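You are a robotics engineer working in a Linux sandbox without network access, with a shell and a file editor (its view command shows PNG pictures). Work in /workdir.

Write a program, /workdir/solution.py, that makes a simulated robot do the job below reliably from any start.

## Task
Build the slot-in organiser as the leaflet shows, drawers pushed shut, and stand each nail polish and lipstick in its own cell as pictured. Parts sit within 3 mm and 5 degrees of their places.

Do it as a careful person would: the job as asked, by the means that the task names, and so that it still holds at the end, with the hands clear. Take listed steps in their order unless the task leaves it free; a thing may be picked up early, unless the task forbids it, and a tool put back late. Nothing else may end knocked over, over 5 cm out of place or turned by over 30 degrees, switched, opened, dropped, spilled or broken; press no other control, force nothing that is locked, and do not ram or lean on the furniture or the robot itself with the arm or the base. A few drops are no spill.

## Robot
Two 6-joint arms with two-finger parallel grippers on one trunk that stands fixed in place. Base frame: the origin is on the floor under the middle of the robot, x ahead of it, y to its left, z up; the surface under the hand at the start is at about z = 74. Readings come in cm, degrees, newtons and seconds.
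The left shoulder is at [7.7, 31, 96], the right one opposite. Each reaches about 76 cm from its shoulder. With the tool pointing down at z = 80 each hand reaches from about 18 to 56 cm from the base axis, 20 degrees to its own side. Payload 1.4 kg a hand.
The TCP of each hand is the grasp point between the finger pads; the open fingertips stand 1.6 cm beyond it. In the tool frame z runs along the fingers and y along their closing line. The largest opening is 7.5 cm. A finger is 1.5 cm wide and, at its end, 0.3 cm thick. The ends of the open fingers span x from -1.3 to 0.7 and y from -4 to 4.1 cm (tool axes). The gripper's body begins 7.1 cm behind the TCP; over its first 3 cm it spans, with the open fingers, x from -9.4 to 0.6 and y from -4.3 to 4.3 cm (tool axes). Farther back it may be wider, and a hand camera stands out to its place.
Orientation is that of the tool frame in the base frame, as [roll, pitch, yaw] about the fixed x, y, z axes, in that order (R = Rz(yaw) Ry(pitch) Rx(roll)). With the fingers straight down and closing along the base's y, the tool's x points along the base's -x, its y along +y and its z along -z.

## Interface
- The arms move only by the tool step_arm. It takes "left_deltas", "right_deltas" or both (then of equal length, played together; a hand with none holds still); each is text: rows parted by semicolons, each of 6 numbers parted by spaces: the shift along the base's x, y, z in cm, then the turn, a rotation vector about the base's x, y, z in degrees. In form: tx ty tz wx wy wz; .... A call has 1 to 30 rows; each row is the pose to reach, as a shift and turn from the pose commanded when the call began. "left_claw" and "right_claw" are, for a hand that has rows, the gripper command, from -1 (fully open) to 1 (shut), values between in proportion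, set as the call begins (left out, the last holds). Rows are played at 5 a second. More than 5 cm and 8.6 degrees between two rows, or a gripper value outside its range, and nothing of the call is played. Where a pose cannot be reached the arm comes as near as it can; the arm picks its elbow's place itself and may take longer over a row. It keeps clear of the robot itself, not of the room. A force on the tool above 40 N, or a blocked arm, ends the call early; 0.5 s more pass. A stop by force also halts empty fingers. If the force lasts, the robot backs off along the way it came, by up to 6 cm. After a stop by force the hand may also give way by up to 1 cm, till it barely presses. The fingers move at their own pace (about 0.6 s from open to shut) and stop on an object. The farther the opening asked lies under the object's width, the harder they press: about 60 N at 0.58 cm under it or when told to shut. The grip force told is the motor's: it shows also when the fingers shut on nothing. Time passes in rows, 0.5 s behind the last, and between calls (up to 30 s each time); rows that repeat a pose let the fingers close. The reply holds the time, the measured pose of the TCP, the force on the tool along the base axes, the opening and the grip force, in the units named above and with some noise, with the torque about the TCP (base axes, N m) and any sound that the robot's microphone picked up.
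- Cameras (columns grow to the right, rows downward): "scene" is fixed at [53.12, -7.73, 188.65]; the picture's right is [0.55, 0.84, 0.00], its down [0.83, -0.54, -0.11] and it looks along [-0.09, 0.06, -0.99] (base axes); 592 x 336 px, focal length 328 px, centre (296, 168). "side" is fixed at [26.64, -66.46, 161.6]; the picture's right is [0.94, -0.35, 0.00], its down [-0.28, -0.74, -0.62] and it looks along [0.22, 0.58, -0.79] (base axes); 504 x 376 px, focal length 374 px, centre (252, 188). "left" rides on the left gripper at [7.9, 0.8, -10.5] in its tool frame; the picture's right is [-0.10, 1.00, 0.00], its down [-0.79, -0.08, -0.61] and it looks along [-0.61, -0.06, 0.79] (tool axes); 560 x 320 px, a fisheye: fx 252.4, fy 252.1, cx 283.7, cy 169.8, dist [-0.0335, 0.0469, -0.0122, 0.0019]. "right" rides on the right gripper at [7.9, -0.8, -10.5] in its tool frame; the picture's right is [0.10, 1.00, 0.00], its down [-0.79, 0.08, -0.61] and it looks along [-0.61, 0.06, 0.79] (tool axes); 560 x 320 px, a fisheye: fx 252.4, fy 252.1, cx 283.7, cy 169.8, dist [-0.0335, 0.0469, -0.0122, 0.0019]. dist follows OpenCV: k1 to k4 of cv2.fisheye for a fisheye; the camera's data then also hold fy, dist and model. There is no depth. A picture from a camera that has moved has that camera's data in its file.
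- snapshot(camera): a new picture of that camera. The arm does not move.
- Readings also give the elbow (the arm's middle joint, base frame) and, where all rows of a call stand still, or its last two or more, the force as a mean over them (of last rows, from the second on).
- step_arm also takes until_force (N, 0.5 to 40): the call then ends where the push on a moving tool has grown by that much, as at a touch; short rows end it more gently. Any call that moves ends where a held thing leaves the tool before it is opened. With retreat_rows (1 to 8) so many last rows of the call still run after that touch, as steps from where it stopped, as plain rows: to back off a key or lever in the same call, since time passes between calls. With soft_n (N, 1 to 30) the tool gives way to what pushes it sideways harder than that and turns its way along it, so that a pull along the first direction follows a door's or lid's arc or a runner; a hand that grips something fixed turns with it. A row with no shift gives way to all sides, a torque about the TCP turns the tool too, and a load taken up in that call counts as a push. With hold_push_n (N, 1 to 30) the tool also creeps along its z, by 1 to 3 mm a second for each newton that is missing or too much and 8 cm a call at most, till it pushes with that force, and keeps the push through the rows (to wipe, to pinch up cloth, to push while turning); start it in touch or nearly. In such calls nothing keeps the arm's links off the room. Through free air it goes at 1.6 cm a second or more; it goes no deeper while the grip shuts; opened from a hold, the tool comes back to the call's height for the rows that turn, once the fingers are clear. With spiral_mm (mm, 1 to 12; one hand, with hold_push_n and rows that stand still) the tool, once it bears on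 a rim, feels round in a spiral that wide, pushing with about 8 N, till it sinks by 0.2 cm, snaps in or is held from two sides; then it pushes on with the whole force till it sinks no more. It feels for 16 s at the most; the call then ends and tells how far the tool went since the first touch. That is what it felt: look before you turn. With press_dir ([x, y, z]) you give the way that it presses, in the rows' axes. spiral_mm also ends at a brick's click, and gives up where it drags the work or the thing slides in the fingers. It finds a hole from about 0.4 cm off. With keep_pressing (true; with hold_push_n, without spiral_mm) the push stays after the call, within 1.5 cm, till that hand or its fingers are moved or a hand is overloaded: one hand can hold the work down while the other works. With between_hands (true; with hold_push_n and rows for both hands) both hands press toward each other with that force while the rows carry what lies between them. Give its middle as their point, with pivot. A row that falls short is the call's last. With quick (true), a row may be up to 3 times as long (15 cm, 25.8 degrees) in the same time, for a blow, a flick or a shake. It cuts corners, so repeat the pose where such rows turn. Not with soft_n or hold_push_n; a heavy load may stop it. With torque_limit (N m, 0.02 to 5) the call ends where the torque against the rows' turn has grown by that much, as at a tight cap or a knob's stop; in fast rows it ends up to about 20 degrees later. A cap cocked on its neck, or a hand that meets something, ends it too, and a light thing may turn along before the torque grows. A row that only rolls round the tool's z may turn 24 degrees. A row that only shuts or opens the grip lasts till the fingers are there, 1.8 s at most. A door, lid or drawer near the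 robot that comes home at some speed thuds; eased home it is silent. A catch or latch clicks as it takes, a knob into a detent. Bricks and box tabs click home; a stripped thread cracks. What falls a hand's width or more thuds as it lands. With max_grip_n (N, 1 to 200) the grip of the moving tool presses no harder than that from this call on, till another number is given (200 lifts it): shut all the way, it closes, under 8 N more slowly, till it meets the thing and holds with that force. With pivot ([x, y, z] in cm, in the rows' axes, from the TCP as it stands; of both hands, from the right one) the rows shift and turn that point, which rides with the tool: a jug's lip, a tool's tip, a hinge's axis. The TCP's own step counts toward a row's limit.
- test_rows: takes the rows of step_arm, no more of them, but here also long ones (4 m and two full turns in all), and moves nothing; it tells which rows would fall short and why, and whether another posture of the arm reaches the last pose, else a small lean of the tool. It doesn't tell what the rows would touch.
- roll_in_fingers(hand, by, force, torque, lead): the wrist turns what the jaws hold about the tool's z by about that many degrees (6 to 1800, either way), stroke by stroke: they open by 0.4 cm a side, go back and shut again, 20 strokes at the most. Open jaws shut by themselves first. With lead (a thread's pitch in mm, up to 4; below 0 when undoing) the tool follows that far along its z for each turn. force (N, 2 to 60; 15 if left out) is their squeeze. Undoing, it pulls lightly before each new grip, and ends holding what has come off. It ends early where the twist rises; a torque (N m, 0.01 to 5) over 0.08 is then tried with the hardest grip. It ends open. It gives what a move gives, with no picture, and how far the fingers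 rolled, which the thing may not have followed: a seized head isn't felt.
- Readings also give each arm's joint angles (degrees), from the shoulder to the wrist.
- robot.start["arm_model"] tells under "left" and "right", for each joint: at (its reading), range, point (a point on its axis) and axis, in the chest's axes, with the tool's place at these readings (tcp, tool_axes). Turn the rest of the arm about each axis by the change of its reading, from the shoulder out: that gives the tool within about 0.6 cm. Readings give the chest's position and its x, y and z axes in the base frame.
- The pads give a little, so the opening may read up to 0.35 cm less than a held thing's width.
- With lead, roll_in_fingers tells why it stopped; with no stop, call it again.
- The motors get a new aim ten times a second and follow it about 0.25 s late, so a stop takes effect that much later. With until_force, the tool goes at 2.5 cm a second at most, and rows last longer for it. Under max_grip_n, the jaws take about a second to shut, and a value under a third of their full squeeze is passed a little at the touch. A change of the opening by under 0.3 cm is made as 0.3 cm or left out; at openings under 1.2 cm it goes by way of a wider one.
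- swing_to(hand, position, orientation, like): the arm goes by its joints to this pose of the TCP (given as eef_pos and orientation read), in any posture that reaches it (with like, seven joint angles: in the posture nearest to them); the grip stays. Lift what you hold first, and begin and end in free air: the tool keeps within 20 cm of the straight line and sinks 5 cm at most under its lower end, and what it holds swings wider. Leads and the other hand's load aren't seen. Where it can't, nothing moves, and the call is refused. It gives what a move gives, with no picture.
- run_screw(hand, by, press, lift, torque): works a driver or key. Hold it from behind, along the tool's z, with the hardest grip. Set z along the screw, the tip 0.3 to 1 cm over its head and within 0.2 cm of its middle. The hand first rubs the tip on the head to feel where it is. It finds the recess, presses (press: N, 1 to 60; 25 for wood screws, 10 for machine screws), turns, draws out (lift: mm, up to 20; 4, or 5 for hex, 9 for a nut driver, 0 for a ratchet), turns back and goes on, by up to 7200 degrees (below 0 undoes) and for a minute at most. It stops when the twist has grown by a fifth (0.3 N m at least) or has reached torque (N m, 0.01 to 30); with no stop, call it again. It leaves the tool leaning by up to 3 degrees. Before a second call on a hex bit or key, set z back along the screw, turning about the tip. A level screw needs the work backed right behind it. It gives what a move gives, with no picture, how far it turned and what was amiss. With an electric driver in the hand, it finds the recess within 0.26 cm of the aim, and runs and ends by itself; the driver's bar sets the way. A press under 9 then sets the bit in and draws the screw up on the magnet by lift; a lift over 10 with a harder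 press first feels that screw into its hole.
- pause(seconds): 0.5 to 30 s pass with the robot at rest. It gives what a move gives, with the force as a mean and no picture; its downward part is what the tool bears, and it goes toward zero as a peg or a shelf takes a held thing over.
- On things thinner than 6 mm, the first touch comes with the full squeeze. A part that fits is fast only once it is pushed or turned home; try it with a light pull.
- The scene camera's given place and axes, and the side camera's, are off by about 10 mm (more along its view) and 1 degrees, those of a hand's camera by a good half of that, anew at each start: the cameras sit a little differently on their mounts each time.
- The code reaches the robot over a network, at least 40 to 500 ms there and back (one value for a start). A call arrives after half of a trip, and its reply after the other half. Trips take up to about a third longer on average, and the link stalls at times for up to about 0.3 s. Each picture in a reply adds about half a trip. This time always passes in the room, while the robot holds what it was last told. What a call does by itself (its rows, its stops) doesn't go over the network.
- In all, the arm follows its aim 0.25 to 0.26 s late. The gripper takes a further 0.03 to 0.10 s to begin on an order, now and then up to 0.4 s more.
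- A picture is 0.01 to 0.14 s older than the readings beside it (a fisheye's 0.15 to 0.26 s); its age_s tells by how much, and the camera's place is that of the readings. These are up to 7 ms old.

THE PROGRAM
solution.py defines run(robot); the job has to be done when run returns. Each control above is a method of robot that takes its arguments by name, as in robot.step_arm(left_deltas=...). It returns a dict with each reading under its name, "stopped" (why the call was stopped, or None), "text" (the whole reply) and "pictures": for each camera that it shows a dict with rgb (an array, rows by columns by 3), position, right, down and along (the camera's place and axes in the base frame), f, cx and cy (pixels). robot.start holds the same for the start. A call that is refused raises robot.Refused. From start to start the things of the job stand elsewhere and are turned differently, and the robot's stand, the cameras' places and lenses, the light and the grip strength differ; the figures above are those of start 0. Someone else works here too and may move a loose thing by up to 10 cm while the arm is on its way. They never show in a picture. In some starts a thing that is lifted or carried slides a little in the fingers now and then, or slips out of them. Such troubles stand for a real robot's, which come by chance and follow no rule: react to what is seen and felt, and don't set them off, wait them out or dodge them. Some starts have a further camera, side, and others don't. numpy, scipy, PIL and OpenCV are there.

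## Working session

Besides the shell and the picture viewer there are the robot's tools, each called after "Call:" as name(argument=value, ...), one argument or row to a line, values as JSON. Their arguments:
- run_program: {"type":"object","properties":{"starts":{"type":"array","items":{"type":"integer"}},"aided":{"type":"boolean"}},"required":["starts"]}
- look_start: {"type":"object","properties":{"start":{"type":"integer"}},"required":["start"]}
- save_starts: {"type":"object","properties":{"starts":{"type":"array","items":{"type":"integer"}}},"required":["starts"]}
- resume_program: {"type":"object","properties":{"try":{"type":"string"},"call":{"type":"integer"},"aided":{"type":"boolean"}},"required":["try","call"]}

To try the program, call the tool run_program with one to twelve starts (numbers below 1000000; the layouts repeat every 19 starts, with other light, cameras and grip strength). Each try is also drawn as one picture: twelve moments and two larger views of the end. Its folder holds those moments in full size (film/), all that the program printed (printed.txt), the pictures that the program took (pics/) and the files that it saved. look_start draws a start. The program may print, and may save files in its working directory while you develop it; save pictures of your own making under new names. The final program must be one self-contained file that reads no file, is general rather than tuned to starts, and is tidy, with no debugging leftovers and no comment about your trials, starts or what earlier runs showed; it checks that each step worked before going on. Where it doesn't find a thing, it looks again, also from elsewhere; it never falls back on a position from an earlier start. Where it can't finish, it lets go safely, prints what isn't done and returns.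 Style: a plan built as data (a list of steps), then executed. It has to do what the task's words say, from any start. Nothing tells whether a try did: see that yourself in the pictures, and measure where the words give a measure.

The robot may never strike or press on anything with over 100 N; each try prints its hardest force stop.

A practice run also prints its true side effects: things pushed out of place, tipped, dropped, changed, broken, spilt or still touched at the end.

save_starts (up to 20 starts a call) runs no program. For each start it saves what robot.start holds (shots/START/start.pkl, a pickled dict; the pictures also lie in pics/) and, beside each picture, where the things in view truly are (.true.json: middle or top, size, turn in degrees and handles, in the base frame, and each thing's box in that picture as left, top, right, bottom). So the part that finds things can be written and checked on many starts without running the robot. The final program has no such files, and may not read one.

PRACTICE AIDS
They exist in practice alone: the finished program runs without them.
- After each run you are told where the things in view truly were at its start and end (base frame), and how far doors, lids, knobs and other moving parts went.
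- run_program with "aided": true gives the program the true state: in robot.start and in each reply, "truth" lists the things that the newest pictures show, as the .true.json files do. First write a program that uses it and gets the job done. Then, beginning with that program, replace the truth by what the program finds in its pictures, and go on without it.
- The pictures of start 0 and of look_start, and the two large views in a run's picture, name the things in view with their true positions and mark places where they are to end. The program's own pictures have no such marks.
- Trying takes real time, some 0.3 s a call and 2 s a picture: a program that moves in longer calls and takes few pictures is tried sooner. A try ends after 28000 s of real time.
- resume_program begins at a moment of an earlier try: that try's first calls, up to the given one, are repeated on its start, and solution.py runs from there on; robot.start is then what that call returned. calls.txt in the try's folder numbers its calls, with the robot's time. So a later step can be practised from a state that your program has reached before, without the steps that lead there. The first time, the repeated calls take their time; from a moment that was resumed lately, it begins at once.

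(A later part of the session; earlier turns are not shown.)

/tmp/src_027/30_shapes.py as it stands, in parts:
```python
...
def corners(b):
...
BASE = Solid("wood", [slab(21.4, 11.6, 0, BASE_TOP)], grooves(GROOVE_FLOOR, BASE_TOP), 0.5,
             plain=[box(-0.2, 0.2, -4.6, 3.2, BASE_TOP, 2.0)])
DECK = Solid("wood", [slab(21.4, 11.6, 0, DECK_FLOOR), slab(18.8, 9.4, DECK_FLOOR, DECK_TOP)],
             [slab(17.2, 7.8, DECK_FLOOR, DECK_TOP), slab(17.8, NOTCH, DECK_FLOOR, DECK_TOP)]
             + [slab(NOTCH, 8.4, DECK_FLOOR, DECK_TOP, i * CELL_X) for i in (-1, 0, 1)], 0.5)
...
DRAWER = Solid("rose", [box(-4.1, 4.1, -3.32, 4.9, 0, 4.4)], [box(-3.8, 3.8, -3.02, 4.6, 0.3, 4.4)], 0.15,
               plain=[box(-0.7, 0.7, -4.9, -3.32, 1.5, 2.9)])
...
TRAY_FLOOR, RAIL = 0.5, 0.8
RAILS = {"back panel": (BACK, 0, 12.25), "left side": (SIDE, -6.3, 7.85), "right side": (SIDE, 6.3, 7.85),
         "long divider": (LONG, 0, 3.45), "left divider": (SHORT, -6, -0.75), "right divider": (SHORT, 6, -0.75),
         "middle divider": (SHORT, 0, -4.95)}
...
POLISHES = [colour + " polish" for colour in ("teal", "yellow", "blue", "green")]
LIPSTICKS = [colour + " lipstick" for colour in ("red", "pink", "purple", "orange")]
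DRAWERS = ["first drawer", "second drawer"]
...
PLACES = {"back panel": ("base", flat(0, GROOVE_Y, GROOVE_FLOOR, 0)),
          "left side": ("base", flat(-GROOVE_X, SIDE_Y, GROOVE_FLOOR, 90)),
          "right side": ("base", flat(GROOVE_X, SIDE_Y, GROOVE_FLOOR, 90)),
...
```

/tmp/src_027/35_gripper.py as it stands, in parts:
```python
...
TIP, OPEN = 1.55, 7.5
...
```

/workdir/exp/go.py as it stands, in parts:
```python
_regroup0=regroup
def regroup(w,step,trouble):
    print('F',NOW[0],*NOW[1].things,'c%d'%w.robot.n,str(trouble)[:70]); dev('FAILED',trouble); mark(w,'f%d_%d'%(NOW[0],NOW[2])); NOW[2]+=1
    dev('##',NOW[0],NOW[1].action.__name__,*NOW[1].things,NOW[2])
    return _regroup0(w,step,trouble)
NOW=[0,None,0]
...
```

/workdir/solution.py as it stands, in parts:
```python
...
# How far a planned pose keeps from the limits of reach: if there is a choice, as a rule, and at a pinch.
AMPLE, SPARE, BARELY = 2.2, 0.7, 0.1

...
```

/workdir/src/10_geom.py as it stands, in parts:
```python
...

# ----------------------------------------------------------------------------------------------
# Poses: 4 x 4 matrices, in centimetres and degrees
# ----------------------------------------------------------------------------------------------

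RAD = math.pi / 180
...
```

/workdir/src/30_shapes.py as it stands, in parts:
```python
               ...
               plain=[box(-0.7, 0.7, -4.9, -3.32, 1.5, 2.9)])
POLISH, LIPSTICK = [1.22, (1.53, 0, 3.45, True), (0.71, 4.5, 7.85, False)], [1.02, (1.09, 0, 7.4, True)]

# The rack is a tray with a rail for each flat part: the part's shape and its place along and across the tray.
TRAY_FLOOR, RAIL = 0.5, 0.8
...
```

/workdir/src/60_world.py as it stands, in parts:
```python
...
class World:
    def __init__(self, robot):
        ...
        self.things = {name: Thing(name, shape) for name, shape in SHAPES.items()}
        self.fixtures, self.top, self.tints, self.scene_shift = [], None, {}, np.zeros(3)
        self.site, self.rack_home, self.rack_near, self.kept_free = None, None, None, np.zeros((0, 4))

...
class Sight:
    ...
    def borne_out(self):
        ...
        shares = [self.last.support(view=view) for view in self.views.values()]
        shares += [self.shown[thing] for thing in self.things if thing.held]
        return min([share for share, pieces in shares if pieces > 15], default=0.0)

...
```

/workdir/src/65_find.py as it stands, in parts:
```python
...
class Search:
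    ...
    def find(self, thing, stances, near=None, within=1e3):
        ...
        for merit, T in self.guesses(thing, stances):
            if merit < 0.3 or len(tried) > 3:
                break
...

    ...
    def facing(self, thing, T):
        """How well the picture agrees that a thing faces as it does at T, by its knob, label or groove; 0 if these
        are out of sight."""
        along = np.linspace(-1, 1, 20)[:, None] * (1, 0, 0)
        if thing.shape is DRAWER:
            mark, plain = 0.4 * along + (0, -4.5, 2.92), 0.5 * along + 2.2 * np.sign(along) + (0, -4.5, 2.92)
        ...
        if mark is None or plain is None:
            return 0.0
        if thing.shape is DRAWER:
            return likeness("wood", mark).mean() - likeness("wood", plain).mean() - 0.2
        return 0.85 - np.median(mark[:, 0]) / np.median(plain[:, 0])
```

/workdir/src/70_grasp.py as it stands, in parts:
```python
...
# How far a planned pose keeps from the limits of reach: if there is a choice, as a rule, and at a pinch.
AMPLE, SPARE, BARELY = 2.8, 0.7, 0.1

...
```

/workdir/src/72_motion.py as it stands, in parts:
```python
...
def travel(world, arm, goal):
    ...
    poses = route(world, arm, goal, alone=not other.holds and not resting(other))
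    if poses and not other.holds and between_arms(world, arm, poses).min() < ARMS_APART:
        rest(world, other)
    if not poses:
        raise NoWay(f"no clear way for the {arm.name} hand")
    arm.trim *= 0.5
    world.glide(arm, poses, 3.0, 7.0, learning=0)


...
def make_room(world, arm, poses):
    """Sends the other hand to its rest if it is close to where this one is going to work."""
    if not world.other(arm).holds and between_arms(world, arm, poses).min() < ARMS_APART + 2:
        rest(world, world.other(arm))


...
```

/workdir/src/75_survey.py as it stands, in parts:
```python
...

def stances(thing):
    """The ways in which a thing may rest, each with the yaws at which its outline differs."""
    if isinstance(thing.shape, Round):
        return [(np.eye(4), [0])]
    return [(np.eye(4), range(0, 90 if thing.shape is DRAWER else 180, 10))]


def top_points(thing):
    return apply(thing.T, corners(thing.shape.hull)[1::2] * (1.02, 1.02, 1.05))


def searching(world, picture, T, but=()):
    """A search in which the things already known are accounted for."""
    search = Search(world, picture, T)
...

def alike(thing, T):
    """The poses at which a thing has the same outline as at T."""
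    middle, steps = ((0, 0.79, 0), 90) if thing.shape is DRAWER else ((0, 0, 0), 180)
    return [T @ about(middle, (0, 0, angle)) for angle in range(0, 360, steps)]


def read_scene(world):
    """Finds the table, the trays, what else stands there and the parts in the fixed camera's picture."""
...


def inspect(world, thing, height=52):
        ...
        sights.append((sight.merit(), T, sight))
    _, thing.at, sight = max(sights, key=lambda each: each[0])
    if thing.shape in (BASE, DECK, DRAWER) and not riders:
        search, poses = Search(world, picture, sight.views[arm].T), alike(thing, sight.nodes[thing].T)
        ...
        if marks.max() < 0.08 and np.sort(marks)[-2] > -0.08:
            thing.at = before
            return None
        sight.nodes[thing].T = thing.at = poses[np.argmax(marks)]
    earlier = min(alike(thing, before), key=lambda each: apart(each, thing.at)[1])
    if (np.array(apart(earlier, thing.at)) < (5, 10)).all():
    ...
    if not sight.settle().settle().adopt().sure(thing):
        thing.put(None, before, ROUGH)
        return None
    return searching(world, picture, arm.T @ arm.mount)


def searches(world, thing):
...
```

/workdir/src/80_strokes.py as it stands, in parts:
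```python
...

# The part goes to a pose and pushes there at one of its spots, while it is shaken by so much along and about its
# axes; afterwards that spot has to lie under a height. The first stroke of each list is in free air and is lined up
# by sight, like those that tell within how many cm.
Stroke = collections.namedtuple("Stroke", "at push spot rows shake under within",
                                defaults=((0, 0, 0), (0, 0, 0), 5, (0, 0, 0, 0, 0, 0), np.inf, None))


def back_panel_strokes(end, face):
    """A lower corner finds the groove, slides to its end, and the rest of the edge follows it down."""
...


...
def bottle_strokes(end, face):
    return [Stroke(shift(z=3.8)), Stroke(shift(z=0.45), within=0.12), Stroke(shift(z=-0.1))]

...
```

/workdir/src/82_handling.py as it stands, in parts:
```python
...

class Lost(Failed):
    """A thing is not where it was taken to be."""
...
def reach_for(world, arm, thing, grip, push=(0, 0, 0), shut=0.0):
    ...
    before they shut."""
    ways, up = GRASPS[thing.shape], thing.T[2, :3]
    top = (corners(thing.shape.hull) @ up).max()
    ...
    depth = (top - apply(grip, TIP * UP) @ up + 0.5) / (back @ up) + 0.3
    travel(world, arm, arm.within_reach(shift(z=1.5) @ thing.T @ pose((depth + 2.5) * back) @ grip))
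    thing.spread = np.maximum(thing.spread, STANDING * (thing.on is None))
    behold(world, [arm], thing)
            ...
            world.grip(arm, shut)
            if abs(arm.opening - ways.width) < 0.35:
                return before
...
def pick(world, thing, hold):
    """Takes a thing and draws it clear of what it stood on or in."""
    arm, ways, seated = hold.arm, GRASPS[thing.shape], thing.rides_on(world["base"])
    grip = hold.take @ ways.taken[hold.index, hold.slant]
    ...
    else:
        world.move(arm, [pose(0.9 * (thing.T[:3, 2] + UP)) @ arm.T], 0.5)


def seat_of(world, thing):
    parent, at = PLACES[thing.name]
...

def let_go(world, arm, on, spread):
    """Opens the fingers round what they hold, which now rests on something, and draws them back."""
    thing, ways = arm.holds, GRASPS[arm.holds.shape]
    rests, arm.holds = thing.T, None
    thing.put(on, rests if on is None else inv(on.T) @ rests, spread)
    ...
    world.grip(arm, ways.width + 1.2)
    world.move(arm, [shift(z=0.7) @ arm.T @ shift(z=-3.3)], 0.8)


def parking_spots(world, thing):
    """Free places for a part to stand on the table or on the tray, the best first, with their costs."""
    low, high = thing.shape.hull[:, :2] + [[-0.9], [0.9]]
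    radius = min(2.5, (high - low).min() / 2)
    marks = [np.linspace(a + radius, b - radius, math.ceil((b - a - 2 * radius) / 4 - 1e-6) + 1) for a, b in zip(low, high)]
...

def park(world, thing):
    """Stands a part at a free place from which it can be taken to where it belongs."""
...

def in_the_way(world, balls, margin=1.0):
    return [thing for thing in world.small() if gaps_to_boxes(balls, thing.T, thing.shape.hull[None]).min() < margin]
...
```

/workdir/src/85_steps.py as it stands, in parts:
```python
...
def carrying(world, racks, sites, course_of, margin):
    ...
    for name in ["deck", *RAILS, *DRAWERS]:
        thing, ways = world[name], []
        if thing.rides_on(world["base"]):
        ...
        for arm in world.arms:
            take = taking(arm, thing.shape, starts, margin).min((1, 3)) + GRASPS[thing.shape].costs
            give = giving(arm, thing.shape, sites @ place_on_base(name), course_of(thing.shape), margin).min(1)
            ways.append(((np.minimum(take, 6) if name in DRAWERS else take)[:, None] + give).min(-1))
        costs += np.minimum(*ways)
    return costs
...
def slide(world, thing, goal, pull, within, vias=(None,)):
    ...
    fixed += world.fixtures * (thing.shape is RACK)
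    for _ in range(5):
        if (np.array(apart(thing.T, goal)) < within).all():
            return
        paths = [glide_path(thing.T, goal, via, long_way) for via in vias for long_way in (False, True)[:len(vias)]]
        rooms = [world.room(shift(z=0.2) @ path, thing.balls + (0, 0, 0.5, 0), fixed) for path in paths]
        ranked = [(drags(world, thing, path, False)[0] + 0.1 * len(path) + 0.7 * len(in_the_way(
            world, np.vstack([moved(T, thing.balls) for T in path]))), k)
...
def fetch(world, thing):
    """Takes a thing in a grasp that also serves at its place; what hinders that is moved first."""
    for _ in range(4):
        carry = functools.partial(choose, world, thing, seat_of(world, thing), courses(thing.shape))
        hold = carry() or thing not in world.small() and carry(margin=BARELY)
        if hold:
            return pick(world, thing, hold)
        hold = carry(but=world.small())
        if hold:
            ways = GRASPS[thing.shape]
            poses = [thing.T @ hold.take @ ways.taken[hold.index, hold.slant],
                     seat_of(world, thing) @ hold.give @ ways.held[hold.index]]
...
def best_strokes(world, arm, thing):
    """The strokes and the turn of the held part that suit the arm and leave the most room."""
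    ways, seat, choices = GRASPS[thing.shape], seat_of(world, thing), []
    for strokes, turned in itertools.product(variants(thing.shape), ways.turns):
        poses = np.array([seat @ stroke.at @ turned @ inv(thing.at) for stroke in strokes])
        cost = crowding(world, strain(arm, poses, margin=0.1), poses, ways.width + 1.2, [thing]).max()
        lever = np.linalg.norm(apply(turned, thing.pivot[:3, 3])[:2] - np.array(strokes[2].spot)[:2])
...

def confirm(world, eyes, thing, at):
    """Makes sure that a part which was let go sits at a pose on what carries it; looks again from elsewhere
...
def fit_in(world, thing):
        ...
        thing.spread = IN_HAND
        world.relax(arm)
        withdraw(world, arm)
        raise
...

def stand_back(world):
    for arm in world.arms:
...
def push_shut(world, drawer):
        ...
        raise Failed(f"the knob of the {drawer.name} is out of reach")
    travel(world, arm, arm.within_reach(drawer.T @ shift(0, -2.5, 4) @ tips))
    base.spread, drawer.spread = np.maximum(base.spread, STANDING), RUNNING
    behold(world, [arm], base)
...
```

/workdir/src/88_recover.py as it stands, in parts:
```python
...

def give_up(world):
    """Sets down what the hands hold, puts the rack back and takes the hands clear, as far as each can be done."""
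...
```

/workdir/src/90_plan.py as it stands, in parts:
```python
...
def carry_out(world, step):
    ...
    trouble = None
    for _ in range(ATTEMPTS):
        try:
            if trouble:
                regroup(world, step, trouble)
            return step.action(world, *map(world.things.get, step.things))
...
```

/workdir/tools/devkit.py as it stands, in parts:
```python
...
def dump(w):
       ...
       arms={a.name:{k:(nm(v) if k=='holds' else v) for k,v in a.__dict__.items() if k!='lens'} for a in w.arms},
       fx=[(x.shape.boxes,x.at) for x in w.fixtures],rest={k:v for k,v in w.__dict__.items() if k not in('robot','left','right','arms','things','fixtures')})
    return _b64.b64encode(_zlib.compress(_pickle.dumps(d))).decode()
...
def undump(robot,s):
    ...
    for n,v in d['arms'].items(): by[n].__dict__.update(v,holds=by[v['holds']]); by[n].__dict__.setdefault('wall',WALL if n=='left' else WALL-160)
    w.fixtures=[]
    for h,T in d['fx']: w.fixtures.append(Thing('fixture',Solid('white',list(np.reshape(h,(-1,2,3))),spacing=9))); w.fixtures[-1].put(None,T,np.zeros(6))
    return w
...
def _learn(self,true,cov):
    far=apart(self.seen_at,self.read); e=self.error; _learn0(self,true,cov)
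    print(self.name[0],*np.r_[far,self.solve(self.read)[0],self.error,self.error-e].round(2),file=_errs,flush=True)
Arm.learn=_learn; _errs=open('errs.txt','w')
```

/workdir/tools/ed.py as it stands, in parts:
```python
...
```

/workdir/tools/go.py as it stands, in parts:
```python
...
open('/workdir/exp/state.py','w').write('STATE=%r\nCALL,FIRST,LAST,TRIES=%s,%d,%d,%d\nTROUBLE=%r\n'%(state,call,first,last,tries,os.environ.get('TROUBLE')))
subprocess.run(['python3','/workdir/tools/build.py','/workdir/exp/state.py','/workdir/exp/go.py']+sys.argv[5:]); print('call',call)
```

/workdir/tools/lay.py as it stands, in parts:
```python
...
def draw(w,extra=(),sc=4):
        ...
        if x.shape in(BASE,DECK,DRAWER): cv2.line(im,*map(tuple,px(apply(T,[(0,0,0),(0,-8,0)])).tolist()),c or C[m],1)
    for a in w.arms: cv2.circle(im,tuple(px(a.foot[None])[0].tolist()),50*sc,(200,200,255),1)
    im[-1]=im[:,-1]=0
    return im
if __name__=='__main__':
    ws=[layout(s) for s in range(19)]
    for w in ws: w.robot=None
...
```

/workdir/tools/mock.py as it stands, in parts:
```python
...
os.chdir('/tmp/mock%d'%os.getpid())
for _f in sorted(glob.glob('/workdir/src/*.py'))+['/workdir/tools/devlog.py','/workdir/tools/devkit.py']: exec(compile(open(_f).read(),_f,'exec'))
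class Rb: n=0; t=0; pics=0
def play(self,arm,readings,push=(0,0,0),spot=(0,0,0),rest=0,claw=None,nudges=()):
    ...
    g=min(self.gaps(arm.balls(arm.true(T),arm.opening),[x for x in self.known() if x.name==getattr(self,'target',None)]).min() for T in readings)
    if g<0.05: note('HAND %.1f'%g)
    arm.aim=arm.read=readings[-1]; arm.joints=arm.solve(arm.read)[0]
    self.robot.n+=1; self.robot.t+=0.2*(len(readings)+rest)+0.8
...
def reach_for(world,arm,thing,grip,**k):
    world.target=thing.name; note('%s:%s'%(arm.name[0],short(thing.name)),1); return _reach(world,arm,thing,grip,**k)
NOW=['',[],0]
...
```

```bash
cd /workdir; cat > /tmp/e.py <<'E'
exec(open('/workdir/tools/ed.py').read())
sub('70_grasp','AMPLE, SPARE, BARELY = 2.8','AMPLE, SPARE, BARELY = 2.2')
sub('60_world','''        shares += [self.shown[thing] for thing in self.things if thing.held]
        return min(''','''        shares += [np.add(self.shown[thing], (0.25 * isinstance(thing.shape, Round), 0))
                   for thing in self.things if thing.held]
        return min(''')
sub('72_motion','''    if poses and not other.holds and between_arms(world, arm, poses).min() < ARMS_APART:
        rest(world, other)
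    if not poses:
        raise NoWay(f"no clear way for the {arm.name} hand")
''','''    if not poses:
        raise NoWay(f"no clear way for the {arm.name} hand")
    make_room(world, arm, poses)
''')
sub('72_motion','''    if not world.other(arm).holds and between_arms(world, arm, poses).min() < ARMS_APART + 2:''','''    if not world.other(arm).holds and between_arms(world, arm, poses).min() < ARMS_APART + 1:''')
# strokes
between('80_strokes','# The part goes to a pose','def back_panel_strokes','''# The part goes to a pose and pushes there at one of its spots, while it is shaken by so much along and about its
# axes; afterwards that spot has to lie under a height. The first stroke of each list is in free air and is lined up
# by sight.
Stroke = collections.namedtuple("Stroke", "at push spot rows shake under",
                                defaults=((0, 0, 0), (0, 0, 0), 5, (0, 0, 0, 0, 0, 0), np.inf))


''')
sub('80_strokes','''    return [Stroke(shift(z=3.8)), Stroke(shift(z=0.45), within=0.12), Stroke(shift(z=-0.1))]''',
'''    return [Stroke(shift(z=3.8)), Stroke(shift(z=0.7), rows=7), Stroke(np.eye(4), (0, 0, -2), rows=7)]''')
# survey
between('75_survey','def stances','def top_points','''def stances(thing):
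    """The ways in which a thing may rest, each with the yaws at which its outline differs."""
    if isinstance(thing.shape, Round):
        return [(np.eye(4), [0])] + [(lying(thing), range(0, 360, 15))] * thing.upset
    return [(np.eye(4), range(0, 90 if thing.shape is DRAWER else 180, 10))]


def lying(thing):
    """The pose of a bottle on its side, with its middle over the origin."""
    return shift(-thing.middle[2], 0, thing.shape.hull[1, 0]) @ turn(y=90)


''')
sub('75_survey','''    return apply(thing.T, corners(thing.shape.hull)[1::2] * (1.02, 1.02, 1.05))''',
'''    points = apply(thing.T, corners(thing.shape.hull) * (1.02, 1.02, 1.05))
    return points[np.argsort(points[:, 2])[4:]]''')
between('75_survey','def alike','def read_scene','''def alike(thing, T):
    """The poses at which a thing has the same outline as at T."""
    middle, steps = ((0, 0.79, 0), 90) if thing.shape is DRAWER else (thing.middle, 360 if thing.name in POLISHES else 180)
    return [about(apply(T, middle), angle * UP) @ T for angle in range(0, 360, steps)]


''')
sub('75_survey','''    _, thing.at, sight = max(sights, key=lambda each: each[0])
    if thing.shape in (BASE, DECK, DRAWER) and not riders:''','''    _, T, sight = max(sights, key=lambda each: each[0])
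    thing.put(None, T, ROUGH)
    if thing.shape in (BASE, DECK, DRAWER) and not riders or thing.toppled and thing.name in LIPSTICKS:''')
sub('75_survey','''            thing.at = before
            return None
        sight.nodes[thing].T = thing.at = poses[np.argmax(marks)]
''','''            thing.put(None, before, ROUGH)
            return None
        sight.nodes[thing].T = poses[np.argmax(marks)]
        thing.put(None, sight.nodes[thing].T, ROUGH)
''')
sub('65_find','''            if merit < 0.3 or len(tried) > 3:''','''            if merit < 0.3 or len(tried) > 3 + 16 * thing.upset:''')
sub('65_find','''        """How well the picture agrees that a thing faces as it does at T, by its knob, label or groove; 0 if these
        are out of sight."""
        along = np.linspace(-1, 1, 20)[:, None] * (1, 0, 0)
        if thing.shape is DRAWER:''','''        """How well the picture agrees that a thing faces as it does at T, by its knob, label, groove or band; 0 if
        these are out of sight."""
        along = np.linspace(-1, 1, 20)[:, None] * (1, 0, 0)
        if isinstance(thing.shape, Round):
            side = 1.12 * unit(apply(inv(T), self.T[:3, 3]) * (1, 1, 0))
            mark, plain = (side + (z + 0.7 * along[:, :1]) * UP for z in (BAND, thing.shape.hull[1, 2] - BAND))
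        elif thing.shape is DRAWER:''')
sub('65_find','''            return 0.0
        if thing.shape is DRAWER:''','''            return 0.0
        if isinstance(thing.shape, Round):
            return (np.ptp(mark, axis=0).sum() - np.ptp(plain, axis=0).sum()) / plain.mean(0).sum()
        if thing.shape is DRAWER:''')
sub('30_shapes','''[1.02, (1.09, 0, 7.4, True)]
''','''[1.02, (1.09, 0, 7.4, True)]
BAND = 2.5
''')
# handling
sub('82_handling','''    ways, up = GRASPS[thing.shape], thing.T[2, :3]''','''    ways, up = thing.ways, thing.T[2, :3]''')
sub('82_handling','''    travel(world, arm, arm.within_reach(shift(z=1.5) @ thing.T @ pose((depth + 2.5) * back) @ grip))
''','''    make_room(world, arm, [thing.T @ grip])
    approach(world, arm, shift(z=1.5) @ thing.T @ pose((depth + 2.5) * back) @ grip)
''')
sub('82_handling','''            if abs(arm.opening - ways.width) < 0.35:''','''            if -0.35 < arm.opening - ways.width < 0.35 + 0.8 * abs(grip[:3, 1] @ up):''')
sub('82_handling','''    arm, ways, seated = hold.arm, GRASPS[thing.shape], thing''','''    arm, ways, seated = hold.arm, thing.ways, thing''')
sub('82_handling','''[pose(0.9 * (thing.T[:3, 2] + UP)) @ arm.T]''','''[pose(0.9 * ((UP if thing.toppled else thing.T[:3, 2]) + UP)) @ arm.T]''')
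sub('82_handling','''    thing, ways = arm.holds, GRASPS[arm.holds.shape]
''','''    thing, ways = arm.holds, arm.holds.ways
''')
sub('82_handling','''    low, high = thing.shape.hull[:, :2] + [[-0.9], [0.9]]
''','''    low, high = thing.shape.hull[:, :2] + np.array([[-1], [1]]) * (3 if thing.toppled else 0.9)
''')
between('82_handling','def park(world','def in_the_way','''def bring_to(world, thing, spots, costs):
    """Stands a part at the cheapest of some places that a grasp serves; tells whether there was one."""
    ways = thing.ways
    if thing.held:
        poses = spots[:, None] @ ways.turns @ inv(thing.at)
        now = crowding(world, strain(thing.on, poses, 2), poses, ways.width + 1.2, [thing])
        spots, now = spots @ ways.turns[now.argmin(1)], now.min(1)
    else:
        now = np.min([(giving(arm, ways, spots, LIFTED).min(1) + taking(arm, ways, thing.T).min((0, 2)) + ways.costs).min(1)
                      for arm in world.arms], 0)
    for T in spots[np.argsort(costs + now)[:min(8, np.isfinite(costs + now).sum())]]:
        hold = None if thing.held else choose(world, thing, T, LIFTED)
        if hold:
            pick(world, thing, hold)
        if thing.held:
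            set_down(world, thing.on, T @ hold.give if hold else T)
            return True
    return False


def onward(world, ways, spots, goals, course):
    """The costs of carrying a part on from each of some places."""
    return np.min([(giving(arm, ways, spots, LIFTED).min(1) + giving(arm, ways, goals, course).min(-2) + ways.costs).min(1)
                   for arm in world.arms], 0)


def park(world, thing):
    """Stands a part at a free place from which it can be taken to where it belongs. A bottle that lies with its top
    end hemmed in is first laid down in the open."""
    goal = world.site @ place_on_base(thing.name)
    for _ in range(2):
        spots, costs = parking_spots(world, thing)
        later = onward(world, GRASPS[thing.shape], spots, goal, stations(thing.shape))
        later = np.minimum(later, 12 + 0.2 * np.linalg.norm(spots[:, :3, 3] - goal[:3, 3], axis=1))
        if bring_to(world, thing, spots, costs + later):
            return
        if not thing.toppled:
            break
        spots, costs = np.repeat(spots[:60], 12, 0), np.repeat(costs[:60], 12)
        laid = spots @ np.array([turn(z=30 * k) for k in range(len(spots))]) @ lying(thing)
        if not bring_to(world, thing, laid, costs + onward(world, thing.ways, laid, spots, LIFTED)):
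            break
    raise Failed(f"no free place for the {thing.name}")


def set_down(world, arm, T):
    thing = arm.holds
    approach(world, arm, shift(z=2) @ T @ inv(thing.at))
    world.look([arm], company(world, thing)).adopt()
    world.move(arm, [shift(z=0.4) @ T @ inv(thing.at)], 0.6)
    world.move(arm, [T @ inv(thing.at)], 0.15, push=-1.5 * UP)
    let_go(world, arm, None, levelled(thing.T, T, thing.middle), ROUGH / 2)
    behold(world, [arm], thing)


''')
between('82_handling','def let_go','    world.relax(arm)\n    world.grip(arm, ways.width','''def let_go(world, arm, on, at, spread):
    """Opens the fingers round what they hold, which now rests at a pose on something, and draws them back."""
    thing, ways, arm.holds = arm.holds, arm.holds.ways, None
    thing.put(on, at, spread)
''')
sub('82_handling','''    world.move(arm, [shift(z=0.7) @ arm.T @ shift(z=-3.3)], 0.8)
''','''    world.move(arm, [drawn_back(arm.T)], 0.8)


def drawn_back(T):
    return shift(z=0.7) @ T @ shift(z=-3.3)
''')
sub('82_handling','''class Lost(Failed):''','''LIFTED = [[shift(z=2), np.eye(4)]]


class Lost(Failed):''')
sub('82_handling','''# ----------------------------------------------------------------------------------------------


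LIFTED''','''# ----------------------------------------------------------------------------------------------

LIFTED''')
# steps
sub('85_steps','''            take = taking(arm, thing.shape, starts, margin).min((1, 3)) + GRASPS[thing.shape].costs
            give = giving(arm, thing.shape, sites @ place_on_base(name), course_of(thing.shape), margin).min(1)
            ways.append(((np.minimum(take, 6) if name in DRAWERS else take)[:, None] + give).min(-1))
        costs += np.minimum(*ways)''','''            take = taking(arm, thing.ways, starts, margin).min((1, 3)) + thing.ways.costs
            give = giving(arm, thing.ways, sites @ place_on_base(name), course_of(thing.shape), margin).min(1)
            by_arm.append(((np.minimum(take, 10) if name in DRAWERS else take)[:, None] + give).min(-1))
        costs += np.minimum(*by_arm) / 2''')
sub('85_steps','thing, ways = world[name], []','thing, by_arm = world[name], []')
sub('85_steps','''    for _ in range(4):
        carry = ''','''    for _ in range(5):
        if thing.toppled:
            park(world, thing)
        if thing.held:
            return
        carry = ''')
sub('85_steps','''            return pick(world, thing, hold)
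        hold = carry(but=world.small())
        if hold:
            ways = GRASPS[thing.shape]
''','''            return pick(world, thing, hold)
        hold, ways = carry(but=world.small()), thing.ways
        if hold:
''')
sub('85_steps','ways, seat, choices = GRASPS[thing.shape], seat_of','ways, seat, choices = thing.ways, seat_of')
sub('85_steps','cost = crowding(world, strain(arm, poses, margin=0.1), poses','cost = crowding(world, 3 * strain(arm, poses, margin=BARELY), poses')
between('85_steps','def confirm(','def stand_back','''def confirm(world, eyes, thing):
    """Makes sure that a part which was let go sits in its place; looks again from elsewhere before it tells
    otherwise."""
    base, parent, at, trouble = world["base"], thing.on, thing.unchecked, Lost(thing)
    for height in [None] * bool(eyes) + [55, 35]:
        if height:
            eyes = [look_from(world, world.arms, top_points(thing), height=height, across=broadside(world, thing))]
        base.spread = np.maximum(base.spread, STANDING)
        thing.spread = STANDING if isinstance(thing.shape, Round) else LET_GO
        if world.look(eyes, company(world, thing, parent)).adopt().sure(thing, 10):
            trouble = Failed(f"the {thing.name} does not sit in its place") if misfit(thing, parent.T @ at) > 1 else None
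            if not trouble:
                break
    thing.unchecked = None
    if trouble:
        raise trouble
    thing.put(parent, thing.at if isinstance(thing.shape, Round) else at, SEATED)


def line_up(world, eyes, thing, at):
    """Brings a held part to a pose over its place, by sight."""
    for _ in range(3):
        world.glide(thing.on, [seat_of(world, thing) @ at @ inv(thing.at)], 0.6, 2)
        behold(world, eyes, thing, world[PLACES[thing.name][0]])
        miss = offset(seat_of(world, thing) @ at, thing.T)
        if np.linalg.norm(miss[:3] * (1, 1, 0.6)) < 0.25 and np.linalg.norm(miss[3:]) < 1.5:
            break


def centre_bottle(world, eyes, thing, turned, strokes):
    """Looks at a held bottle that bears on the floor of its cell, and sets it down anew till it is in the middle."""
    arm, bias = thing.on, np.zeros(3)
    for count in range(3):
        for stroke in strokes if count else ():
            work_in(world, arm, seat_of(world, thing) @ pose(bias), turned, stroke)
        thing.at = inv(arm.T) @ shift(z=-offset(seat_of(world, thing), thing.T)[2]) @ thing.T
        thing.spread = ON_FLOOR
        behold(world, eyes, thing, world["deck"])
        miss = offset(seat_of(world, thing), thing.T)[:3] * (1, 1, 0)
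        if np.linalg.norm(miss) < 0.15:
            return
        bias -= 0.7 * count * miss


def resting_at(thing, parent, at):
    """The pose on another part at which a part will rest that is let go near a pose on it."""
    now = inv(parent.T) @ thing.T
    return levelled(now, at, np.zeros(3)) if isinstance(thing.shape, Round) else now


def fit_in(world, thing):
    """Fetches a part, works it into its place and lets go of it there."""
    parent, base = world[PLACES[thing.name][0]], world["base"]
    if thing.unchecked is not None:
        return confirm(world, [], thing)
    fetch(world, thing)
    arm = thing.on
    strokes, turned = best_strokes(world, arm, thing)
    first, last = (seat_of(world, thing) @ strokes[k].at @ turned @ inv(thing.at) for k in (0, -1))
    make_room(world, arm, [first, last])
    approach(world, arm, shift(z=0.4 + way_out(thing)[2]) @ first)
    eyes, at = watch(world, arm, thing, [first, last, drawn_back(last)]), PLACES[thing.name][1] @ strokes[-1].at @ turned
    base.spread = np.maximum(base.spread, STANDING)
    behold(world, eyes, thing, parent)
    line_up(world, eyes, thing, strokes[0].at @ turned)
    try:
        for stroke in strokes[1:]:
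            work_in(world, arm, seat_of(world, thing), turned, stroke)
        base.spread = np.maximum(base.spread, STANDING)
        if isinstance(thing.shape, Round):
            centre_bottle(world, eyes, thing, turned, strokes[1:])
        elif not world.look(eyes, company(world, thing, parent)).adopt().sure(parent):
            raise Lost(parent)
        if misfit(thing, parent.T @ at) > 1:
            raise Failed(f"the {thing.name} did not go home")
    except Failed:
        if not slipped(arm):
            thing.spread = IN_HAND
            world.relax(arm)
            withdraw(world, arm)
        raise
    thing.unchecked = at
    let_go(world, arm, parent, resting_at(thing, parent, at), LET_GO)
    confirm(world, eyes, thing)


''')
sub('85_steps','''    travel(world, arm, arm.within_reach(drawer.T @ shift(0, -2.5, 4) @ tips))
''','''    make_room(world, arm, [drawer.T @ shift(y=-2.5) @ tips, seat_of(world, drawer) @ tips])
    approach(world, arm, drawer.T @ shift(0, -2.5, 4) @ tips)
''')
sub('82_handling','''def seat_of(world''','''def slipped(arm):
    """Whether what a hand is taken to hold has left its fingers."""
    return arm.holds is not None and arm.opening < arm.holds.ways.width / 2


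def seat_of(world''')
between('88_recover','def regroup','def give_up','''def let_fall(world, arm):
    """Notes where a part that has slipped out of a hand may have landed. Tells whether that is its place."""
    thing, arm.holds = arm.holds, None
    parent, at = PLACES[thing.name]
    turned = min(thing.ways.turns, key=lambda T: apart(seat_of(world, thing) @ T, thing.T)[1])
    miss = offset(seat_of(world, thing) @ turned, thing.T)
    if np.linalg.norm(miss[:2]) < 1 and miss[2] < 4.5 and np.linalg.norm(miss[3:]) < 10:
        thing.unchecked = at @ turned
        thing.put(world[parent], thing.unchecked, LET_GO)
        return True
    thing.put(None, flat(*thing.centre[:2], world.floor(thing.centre), yaw_of(thing.T)), ROUGH)
    return False


def seek(world, thing):
    """Finds a thing anew that is not where it was taken to be."""
    if thing.on is world["rack"]:
        thing.put(thing.on, shift(*RAILS[thing.name][1:], TRAY_FLOOR), LEANING)
    while isinstance(thing.on, Thing):
        thing = thing.on
    if thing.held:
        thing.spread = 1.5 * IN_HAND
    else:
        thing.upset = isinstance(thing.shape, Round)
        locate(world, thing)


def regroup(world, step, trouble, count):
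    """Frees the hands after a step has failed so many times, and brings what is known of the room up to date."""
    for arm in filter(slipped, world.arms):
        thing = arm.holds
        if not let_fall(world, arm):
            world.lost.append(thing)
    if isinstance(trouble, Lost) and trouble.thing not in world.lost:
        world.lost.append(trouble.thing)
    for arm in sorted(world.arms, key=lambda each: -world.gaps(each.laden(each.T)).min()):
        crowded = between_arms(world, arm, [arm.T])[0] < ARMS_APART
        if arm.adrift:
            if not arm.holds:
                world.grip(arm, min(OPEN, arm.opening + 1.2))
            if not crowded:
                world.back_off(arm)
        if not isinstance(trouble, Lost) and not resting(arm):
            world.look([arm], [arm.holds] * bool(arm.holds) + world.near(arm.T[:3, 3])).adopt()
        if not arm.holds and (crowded or count > 2):
            rest(world, arm)
    for arm in world.arms:
        if arm.adrift:
            world.back_off(arm)
        if arm.holds and arm.holds.name not in step.things:
            park(world, arm.holds)
    while world.lost:
        seek(world, world.lost[-1])
        world.lost.pop()


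''')
sub('60_world','''        self.fixtures, self.top, self.tints, self.scene_shift = [], None, {}, np.zeros(3)''','''        self.fixtures, self.lost, self.top, self.tints, self.scene_shift = [], [], None, {}, np.zeros(3)''')
sub('90_plan','''    for _ in range(ATTEMPTS):
        try:
            if trouble:
                regroup(world, step, trouble)''','''    for count in range(ATTEMPTS):
        try:
            if trouble:
                regroup(world, step, trouble, count)''')
sub('exp/go.py','def regroup(w,step,trouble):','def regroup(w,step,trouble,count=1):')
sub('exp/go.py','_regroup0(w,step,trouble)','_regroup0(w,step,trouble,count)')
sub('tools/devkit.py','''e=self.error; _learn0(self,true,cov)
    print(self.name[0],*np.r_[far,self.solve(self.read)[0],self.error,self.error-e]''','''e=self.error(self.read); _learn0(self,true,cov)
    print(self.name[0],*np.r_[far,self.solve(self.read)[0],self.errors[-1],self.errors[-1]-e]''')
sub('tools/devkit.py','''    w.fixtures=[]
''','''    for a in w.arms:
        if 'error' in a.__dict__: a.looks,a.errors,a.adrift=a.seen_at[None],a.__dict__.pop('error')[None],False
    w.lost=[w.things[n] for n in d.get('lost',[])]
    w.fixtures=[]
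''')
sub('tools/devkit.py',"if k not in('robot','left','right','arms','things','fixtures')})","if k not in('robot','left','right','arms','things','fixtures','lost')},lost=[x.name for x in w.lost])")
E
python3 /tmp/e.py; grep -n "GRASPS\[" src/*; (python3 tools/mock.py $(for i in 0 1 2 3 4 5 6 7 8 9; do echo st/$i/s.txt; done) > /tmp/o1 2>&1 &  python3 tools/mock.py $(for i in 10 11 12 13 14 15 16 17 18; do echo st/$i/s.txt; done) > /tmp/o2 2>&1; wait); cat /tmp/o1 /tmp/o2 | sed 's/<HAND[^>]*@drag>//g' | cut -c1-420
```

```text
src/82_handling.py:179:        later = onward(world, GRASPS[thing.shape], spots, goal, stations(thing.shape))
src/82_handling.py:233:    ways, but = GRASPS[thing.shape], [thing, world["middle divider"]] + world.small()
src/82_handling.py:261:    press, shut = (3.5, GRASPS[RACK].width - 0.22) if thing.shape is RACK else (1.0, 0.0)
src/82_handling.py:273:        world.grip(arm, GRASPS[thing.shape].opening)
0 calls 300 pics 199 t 985 cpu 30 1:site(40,0|-90) pull 7.5 | 3:l:redlip l:rac  
1 calls 291 pics 193 t 956 cpu 28 1:site(40,-6|-90) pull 0.0 | 2:r:purlip r:bas | 6:l:rigsid <HAND -0.1@hover> <HAND -0.0@reach_for>
2 calls 311 pics 203 t 1018 cpu 30 1:site(44,2|-90) pull 12.0 | 3:l:redlip l:oralip l:rac  
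3 calls 283 pics 189 t 943 cpu 28 1:site(40,-6|-105) pull 0.0
4 calls 313 pics 203 t 1029 cpu 33 1:site(42,0|-90) pull 13.5 | 2:r:secdra r:bas | 3:l:oralip l:rac 
5 calls 318 pics 206 t 1069 cpu 40 1:site(42,0|-90) pull 6.0 | 2:r:bas l:bas | 3:l:purlip l:rac  | 8:r:firdra r:firdra
6 calls 329 pics 211 t 1078 cpu 35 1:site(42,0|-90) pull 13.5 | 2:r:secdra l:pinlip r:oralip r:bas | 3:l:redlip l:rac  
7 calls 313 pics 203 t 1034 cpu 27 1:site(48,-10|-135) pull 15.0 | 2:r:yelpol r:bas  r:oralip | 3:l:rac  
8 calls 290 pics 193 t 957 cpu 31 1:site(39,-6|-105) pull 0.0 | 2:r:bas r:oralip | 6:l:rigsid <HAND -0.1@hover> <HAND 0.0@reach_for>
9 calls 317 pics 207 t 1027 cpu 33 1:site(40,4|-90) pull 7.5 | 2:r:secdra r:bas | 3:l:pinlip l:purlip l:rac 
10 calls 309 pics 203 t 1013 cpu 32 1:site(42,4|-90) pull 12.0 | 3:l:rac  | 7:r:firdra r:secdra r:dec
11 calls 333 pics 211 t 1103 cpu 34 1:site(40,-16|-135) pull 15.0 | 2:r:firdra r:bas r:pinlip r:purlip | 3:r:oralip l:rac 
12 calls 322 pics 207 t 1078 cpu 35 1:site(44,2|-90) pull 12.0 | 2:r:secdra r:bas | 3:l:pinlip l:purlip l:rac 
13 calls 351 pics 219 t 1139 cpu 34 1:site(48,-12|-135) pull 15.0 | 2:r:yelpol r:blupol r:bas  r:pinlip r:purlip | 3:l:oralip l:rac  | 7:r:secdra r:dec
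14 calls 321 pics 207 t 1059 cpu 35 1:site(39,-4|-90) pull 9.0 | 3:l:redlip l:pinlip l:rac  | 8:r:firdra r:firdra
15 calls 352 pics 219 t 1165 cpu 40 1:site(40,-16|-135) pull 15.0 | 2:r:secdra r:bas r:pinlip | 3:l:purlip r:oralip l:rac  | 5:l:lefsid <HAND -0.0@work_in> | 8:r:firdra r:firdra | 10:r:secdra r:secdra
16 calls 330 pics 211 t 1084 cpu 34 1:site(40,-4|-90) pull 7.5 | 2:r:yelpol l:purlip r:bas | 3:l:redlip r:oralip l:rac 
17 calls 314 pics 203 t 1034 cpu 32 1:site(40,2|-90) pull 6.0 | 2:l:yelpol r:bas | 3:l:oralip l:rac 
18 calls 318 pics 206 t 1059 cpu 37 1:site(42,-2|-90) pull 15.0 | 2:r:bas r:bas | 3:l:redlip l:oralip l:rac 
```

```bash
cd /workdir; python3 - <<'E'
exec(open('/workdir/tools/ed.py').read())
sub('tools/mock.py',"    if g<0.05: note('HAND %.1f'%g)\n","""    if g<0.05 and not any(fr.name=='drag' for fr in traceback.extract_stack()):
        B=np.vstack([arm.balls(arm.true(T),arm.opening) for T in readings]); who=min([(gaps_to_boxes(B,x.T,x.shape.boxes).min(),x.name,B[np.argmin(gaps_to_boxes(B,x.T,x.shape.boxes)),3]) for x in self.known()+self.fixtures if x.name!=self.target and not x.held]+[(trunk_gaps(B,B[:,3]).min()+.5,'trunk',0)])
        note('HAND %.1f %s r%.1f'%(g,*who[1:]))
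""")
sub('tools/mock.py',"note('%s:%s'%(arm.name[0],short(thing.name)),1)","note('%s:%s'%(arm.name[0],short(thing.name))+'(%.0f)'%(180-tilt_of(thing.T@grip))*V,1)")
E
python3 tools/mock.py -v st/1/s.txt > /tmp/o1 & python3 tools/mock.py -v st/15/s.txt >/tmp/o2; wait; cat /tmp/o1 /tmp/o2
```

```text
1 calls 291 pics 193 t 956 cpu 28 1:site(40,-6|-90) pull 0.0 6s | 2:r:purlip(5) r:bas(6) 5s | 3: 0s | 4:l:bacpan(11) 1s | 5:l:lefsid(5) 1s | 6:l:rigsid(40) <HAND -0.1 fixture r2.9@hover> <HAND -0.0 fixture r2.9@reach_for> 1s | 7:r:dec(0) 1s | 8:r:firdra(0) 1s | 9: 1s | 10:r:secdra(6) 1s | 11: 0s | 12:l:londiv(10) 1s | 13:l:lefdiv(15) 1s | 14:l:rigdiv(20) 1s | 15:l:middiv(15) 1s | 16: 0s | 17:r:teapol(15) 1s | 18:r:yelpol(5) 1s | 19:r:blupol(0) 1s | 20:r:grepol(0) 1s | 21:l:redlip(10) 1s | 22:l:pinlip(10) 1s | 23:r:purlip(5) 1s | 24:r:oralip(15) 1s | 25: 0s
15 calls 352 pics 219 t 1165 cpu 38 1:site(40,-16|-135) pull 15.0 6s | 2:r:secdra(10) r:bas(6) r:pinlip(0) 8s | 3:l:purlip(0) r:oralip(5) l:rac(0) 4s | 4:r:bacpan(15) 1s | 5:l:lefsid(40) <HAND -0.0 right side r2.9@work_in> 1s | 6:l:rigsid(40) 1s | 7:r:dec(10) 1s | 8:r:firdra(5) r:firdra(0) 3s | 9: 1s | 10:r:secdra(5) r:secdra(5) 3s | 11: 1s | 12:r:londiv(10) 1s | 13:r:lefdiv(15) 1s | 14:r:rigdiv(5) 1s | 15:r:middiv(10) 1s | 16:l:rac(0) 1s | 17:r:teapol(10) 1s | 18:r:yelpol(10) 1s | 19:r:blupol(5) 1s | 20:r:grepol(5) 1s | 21:r:redlip(30) 1s | 22:r:pinlip(10) 1s | 23:l:purlip(35) 1s | 24:r:oralip(5) 1s | 25: 0s
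```

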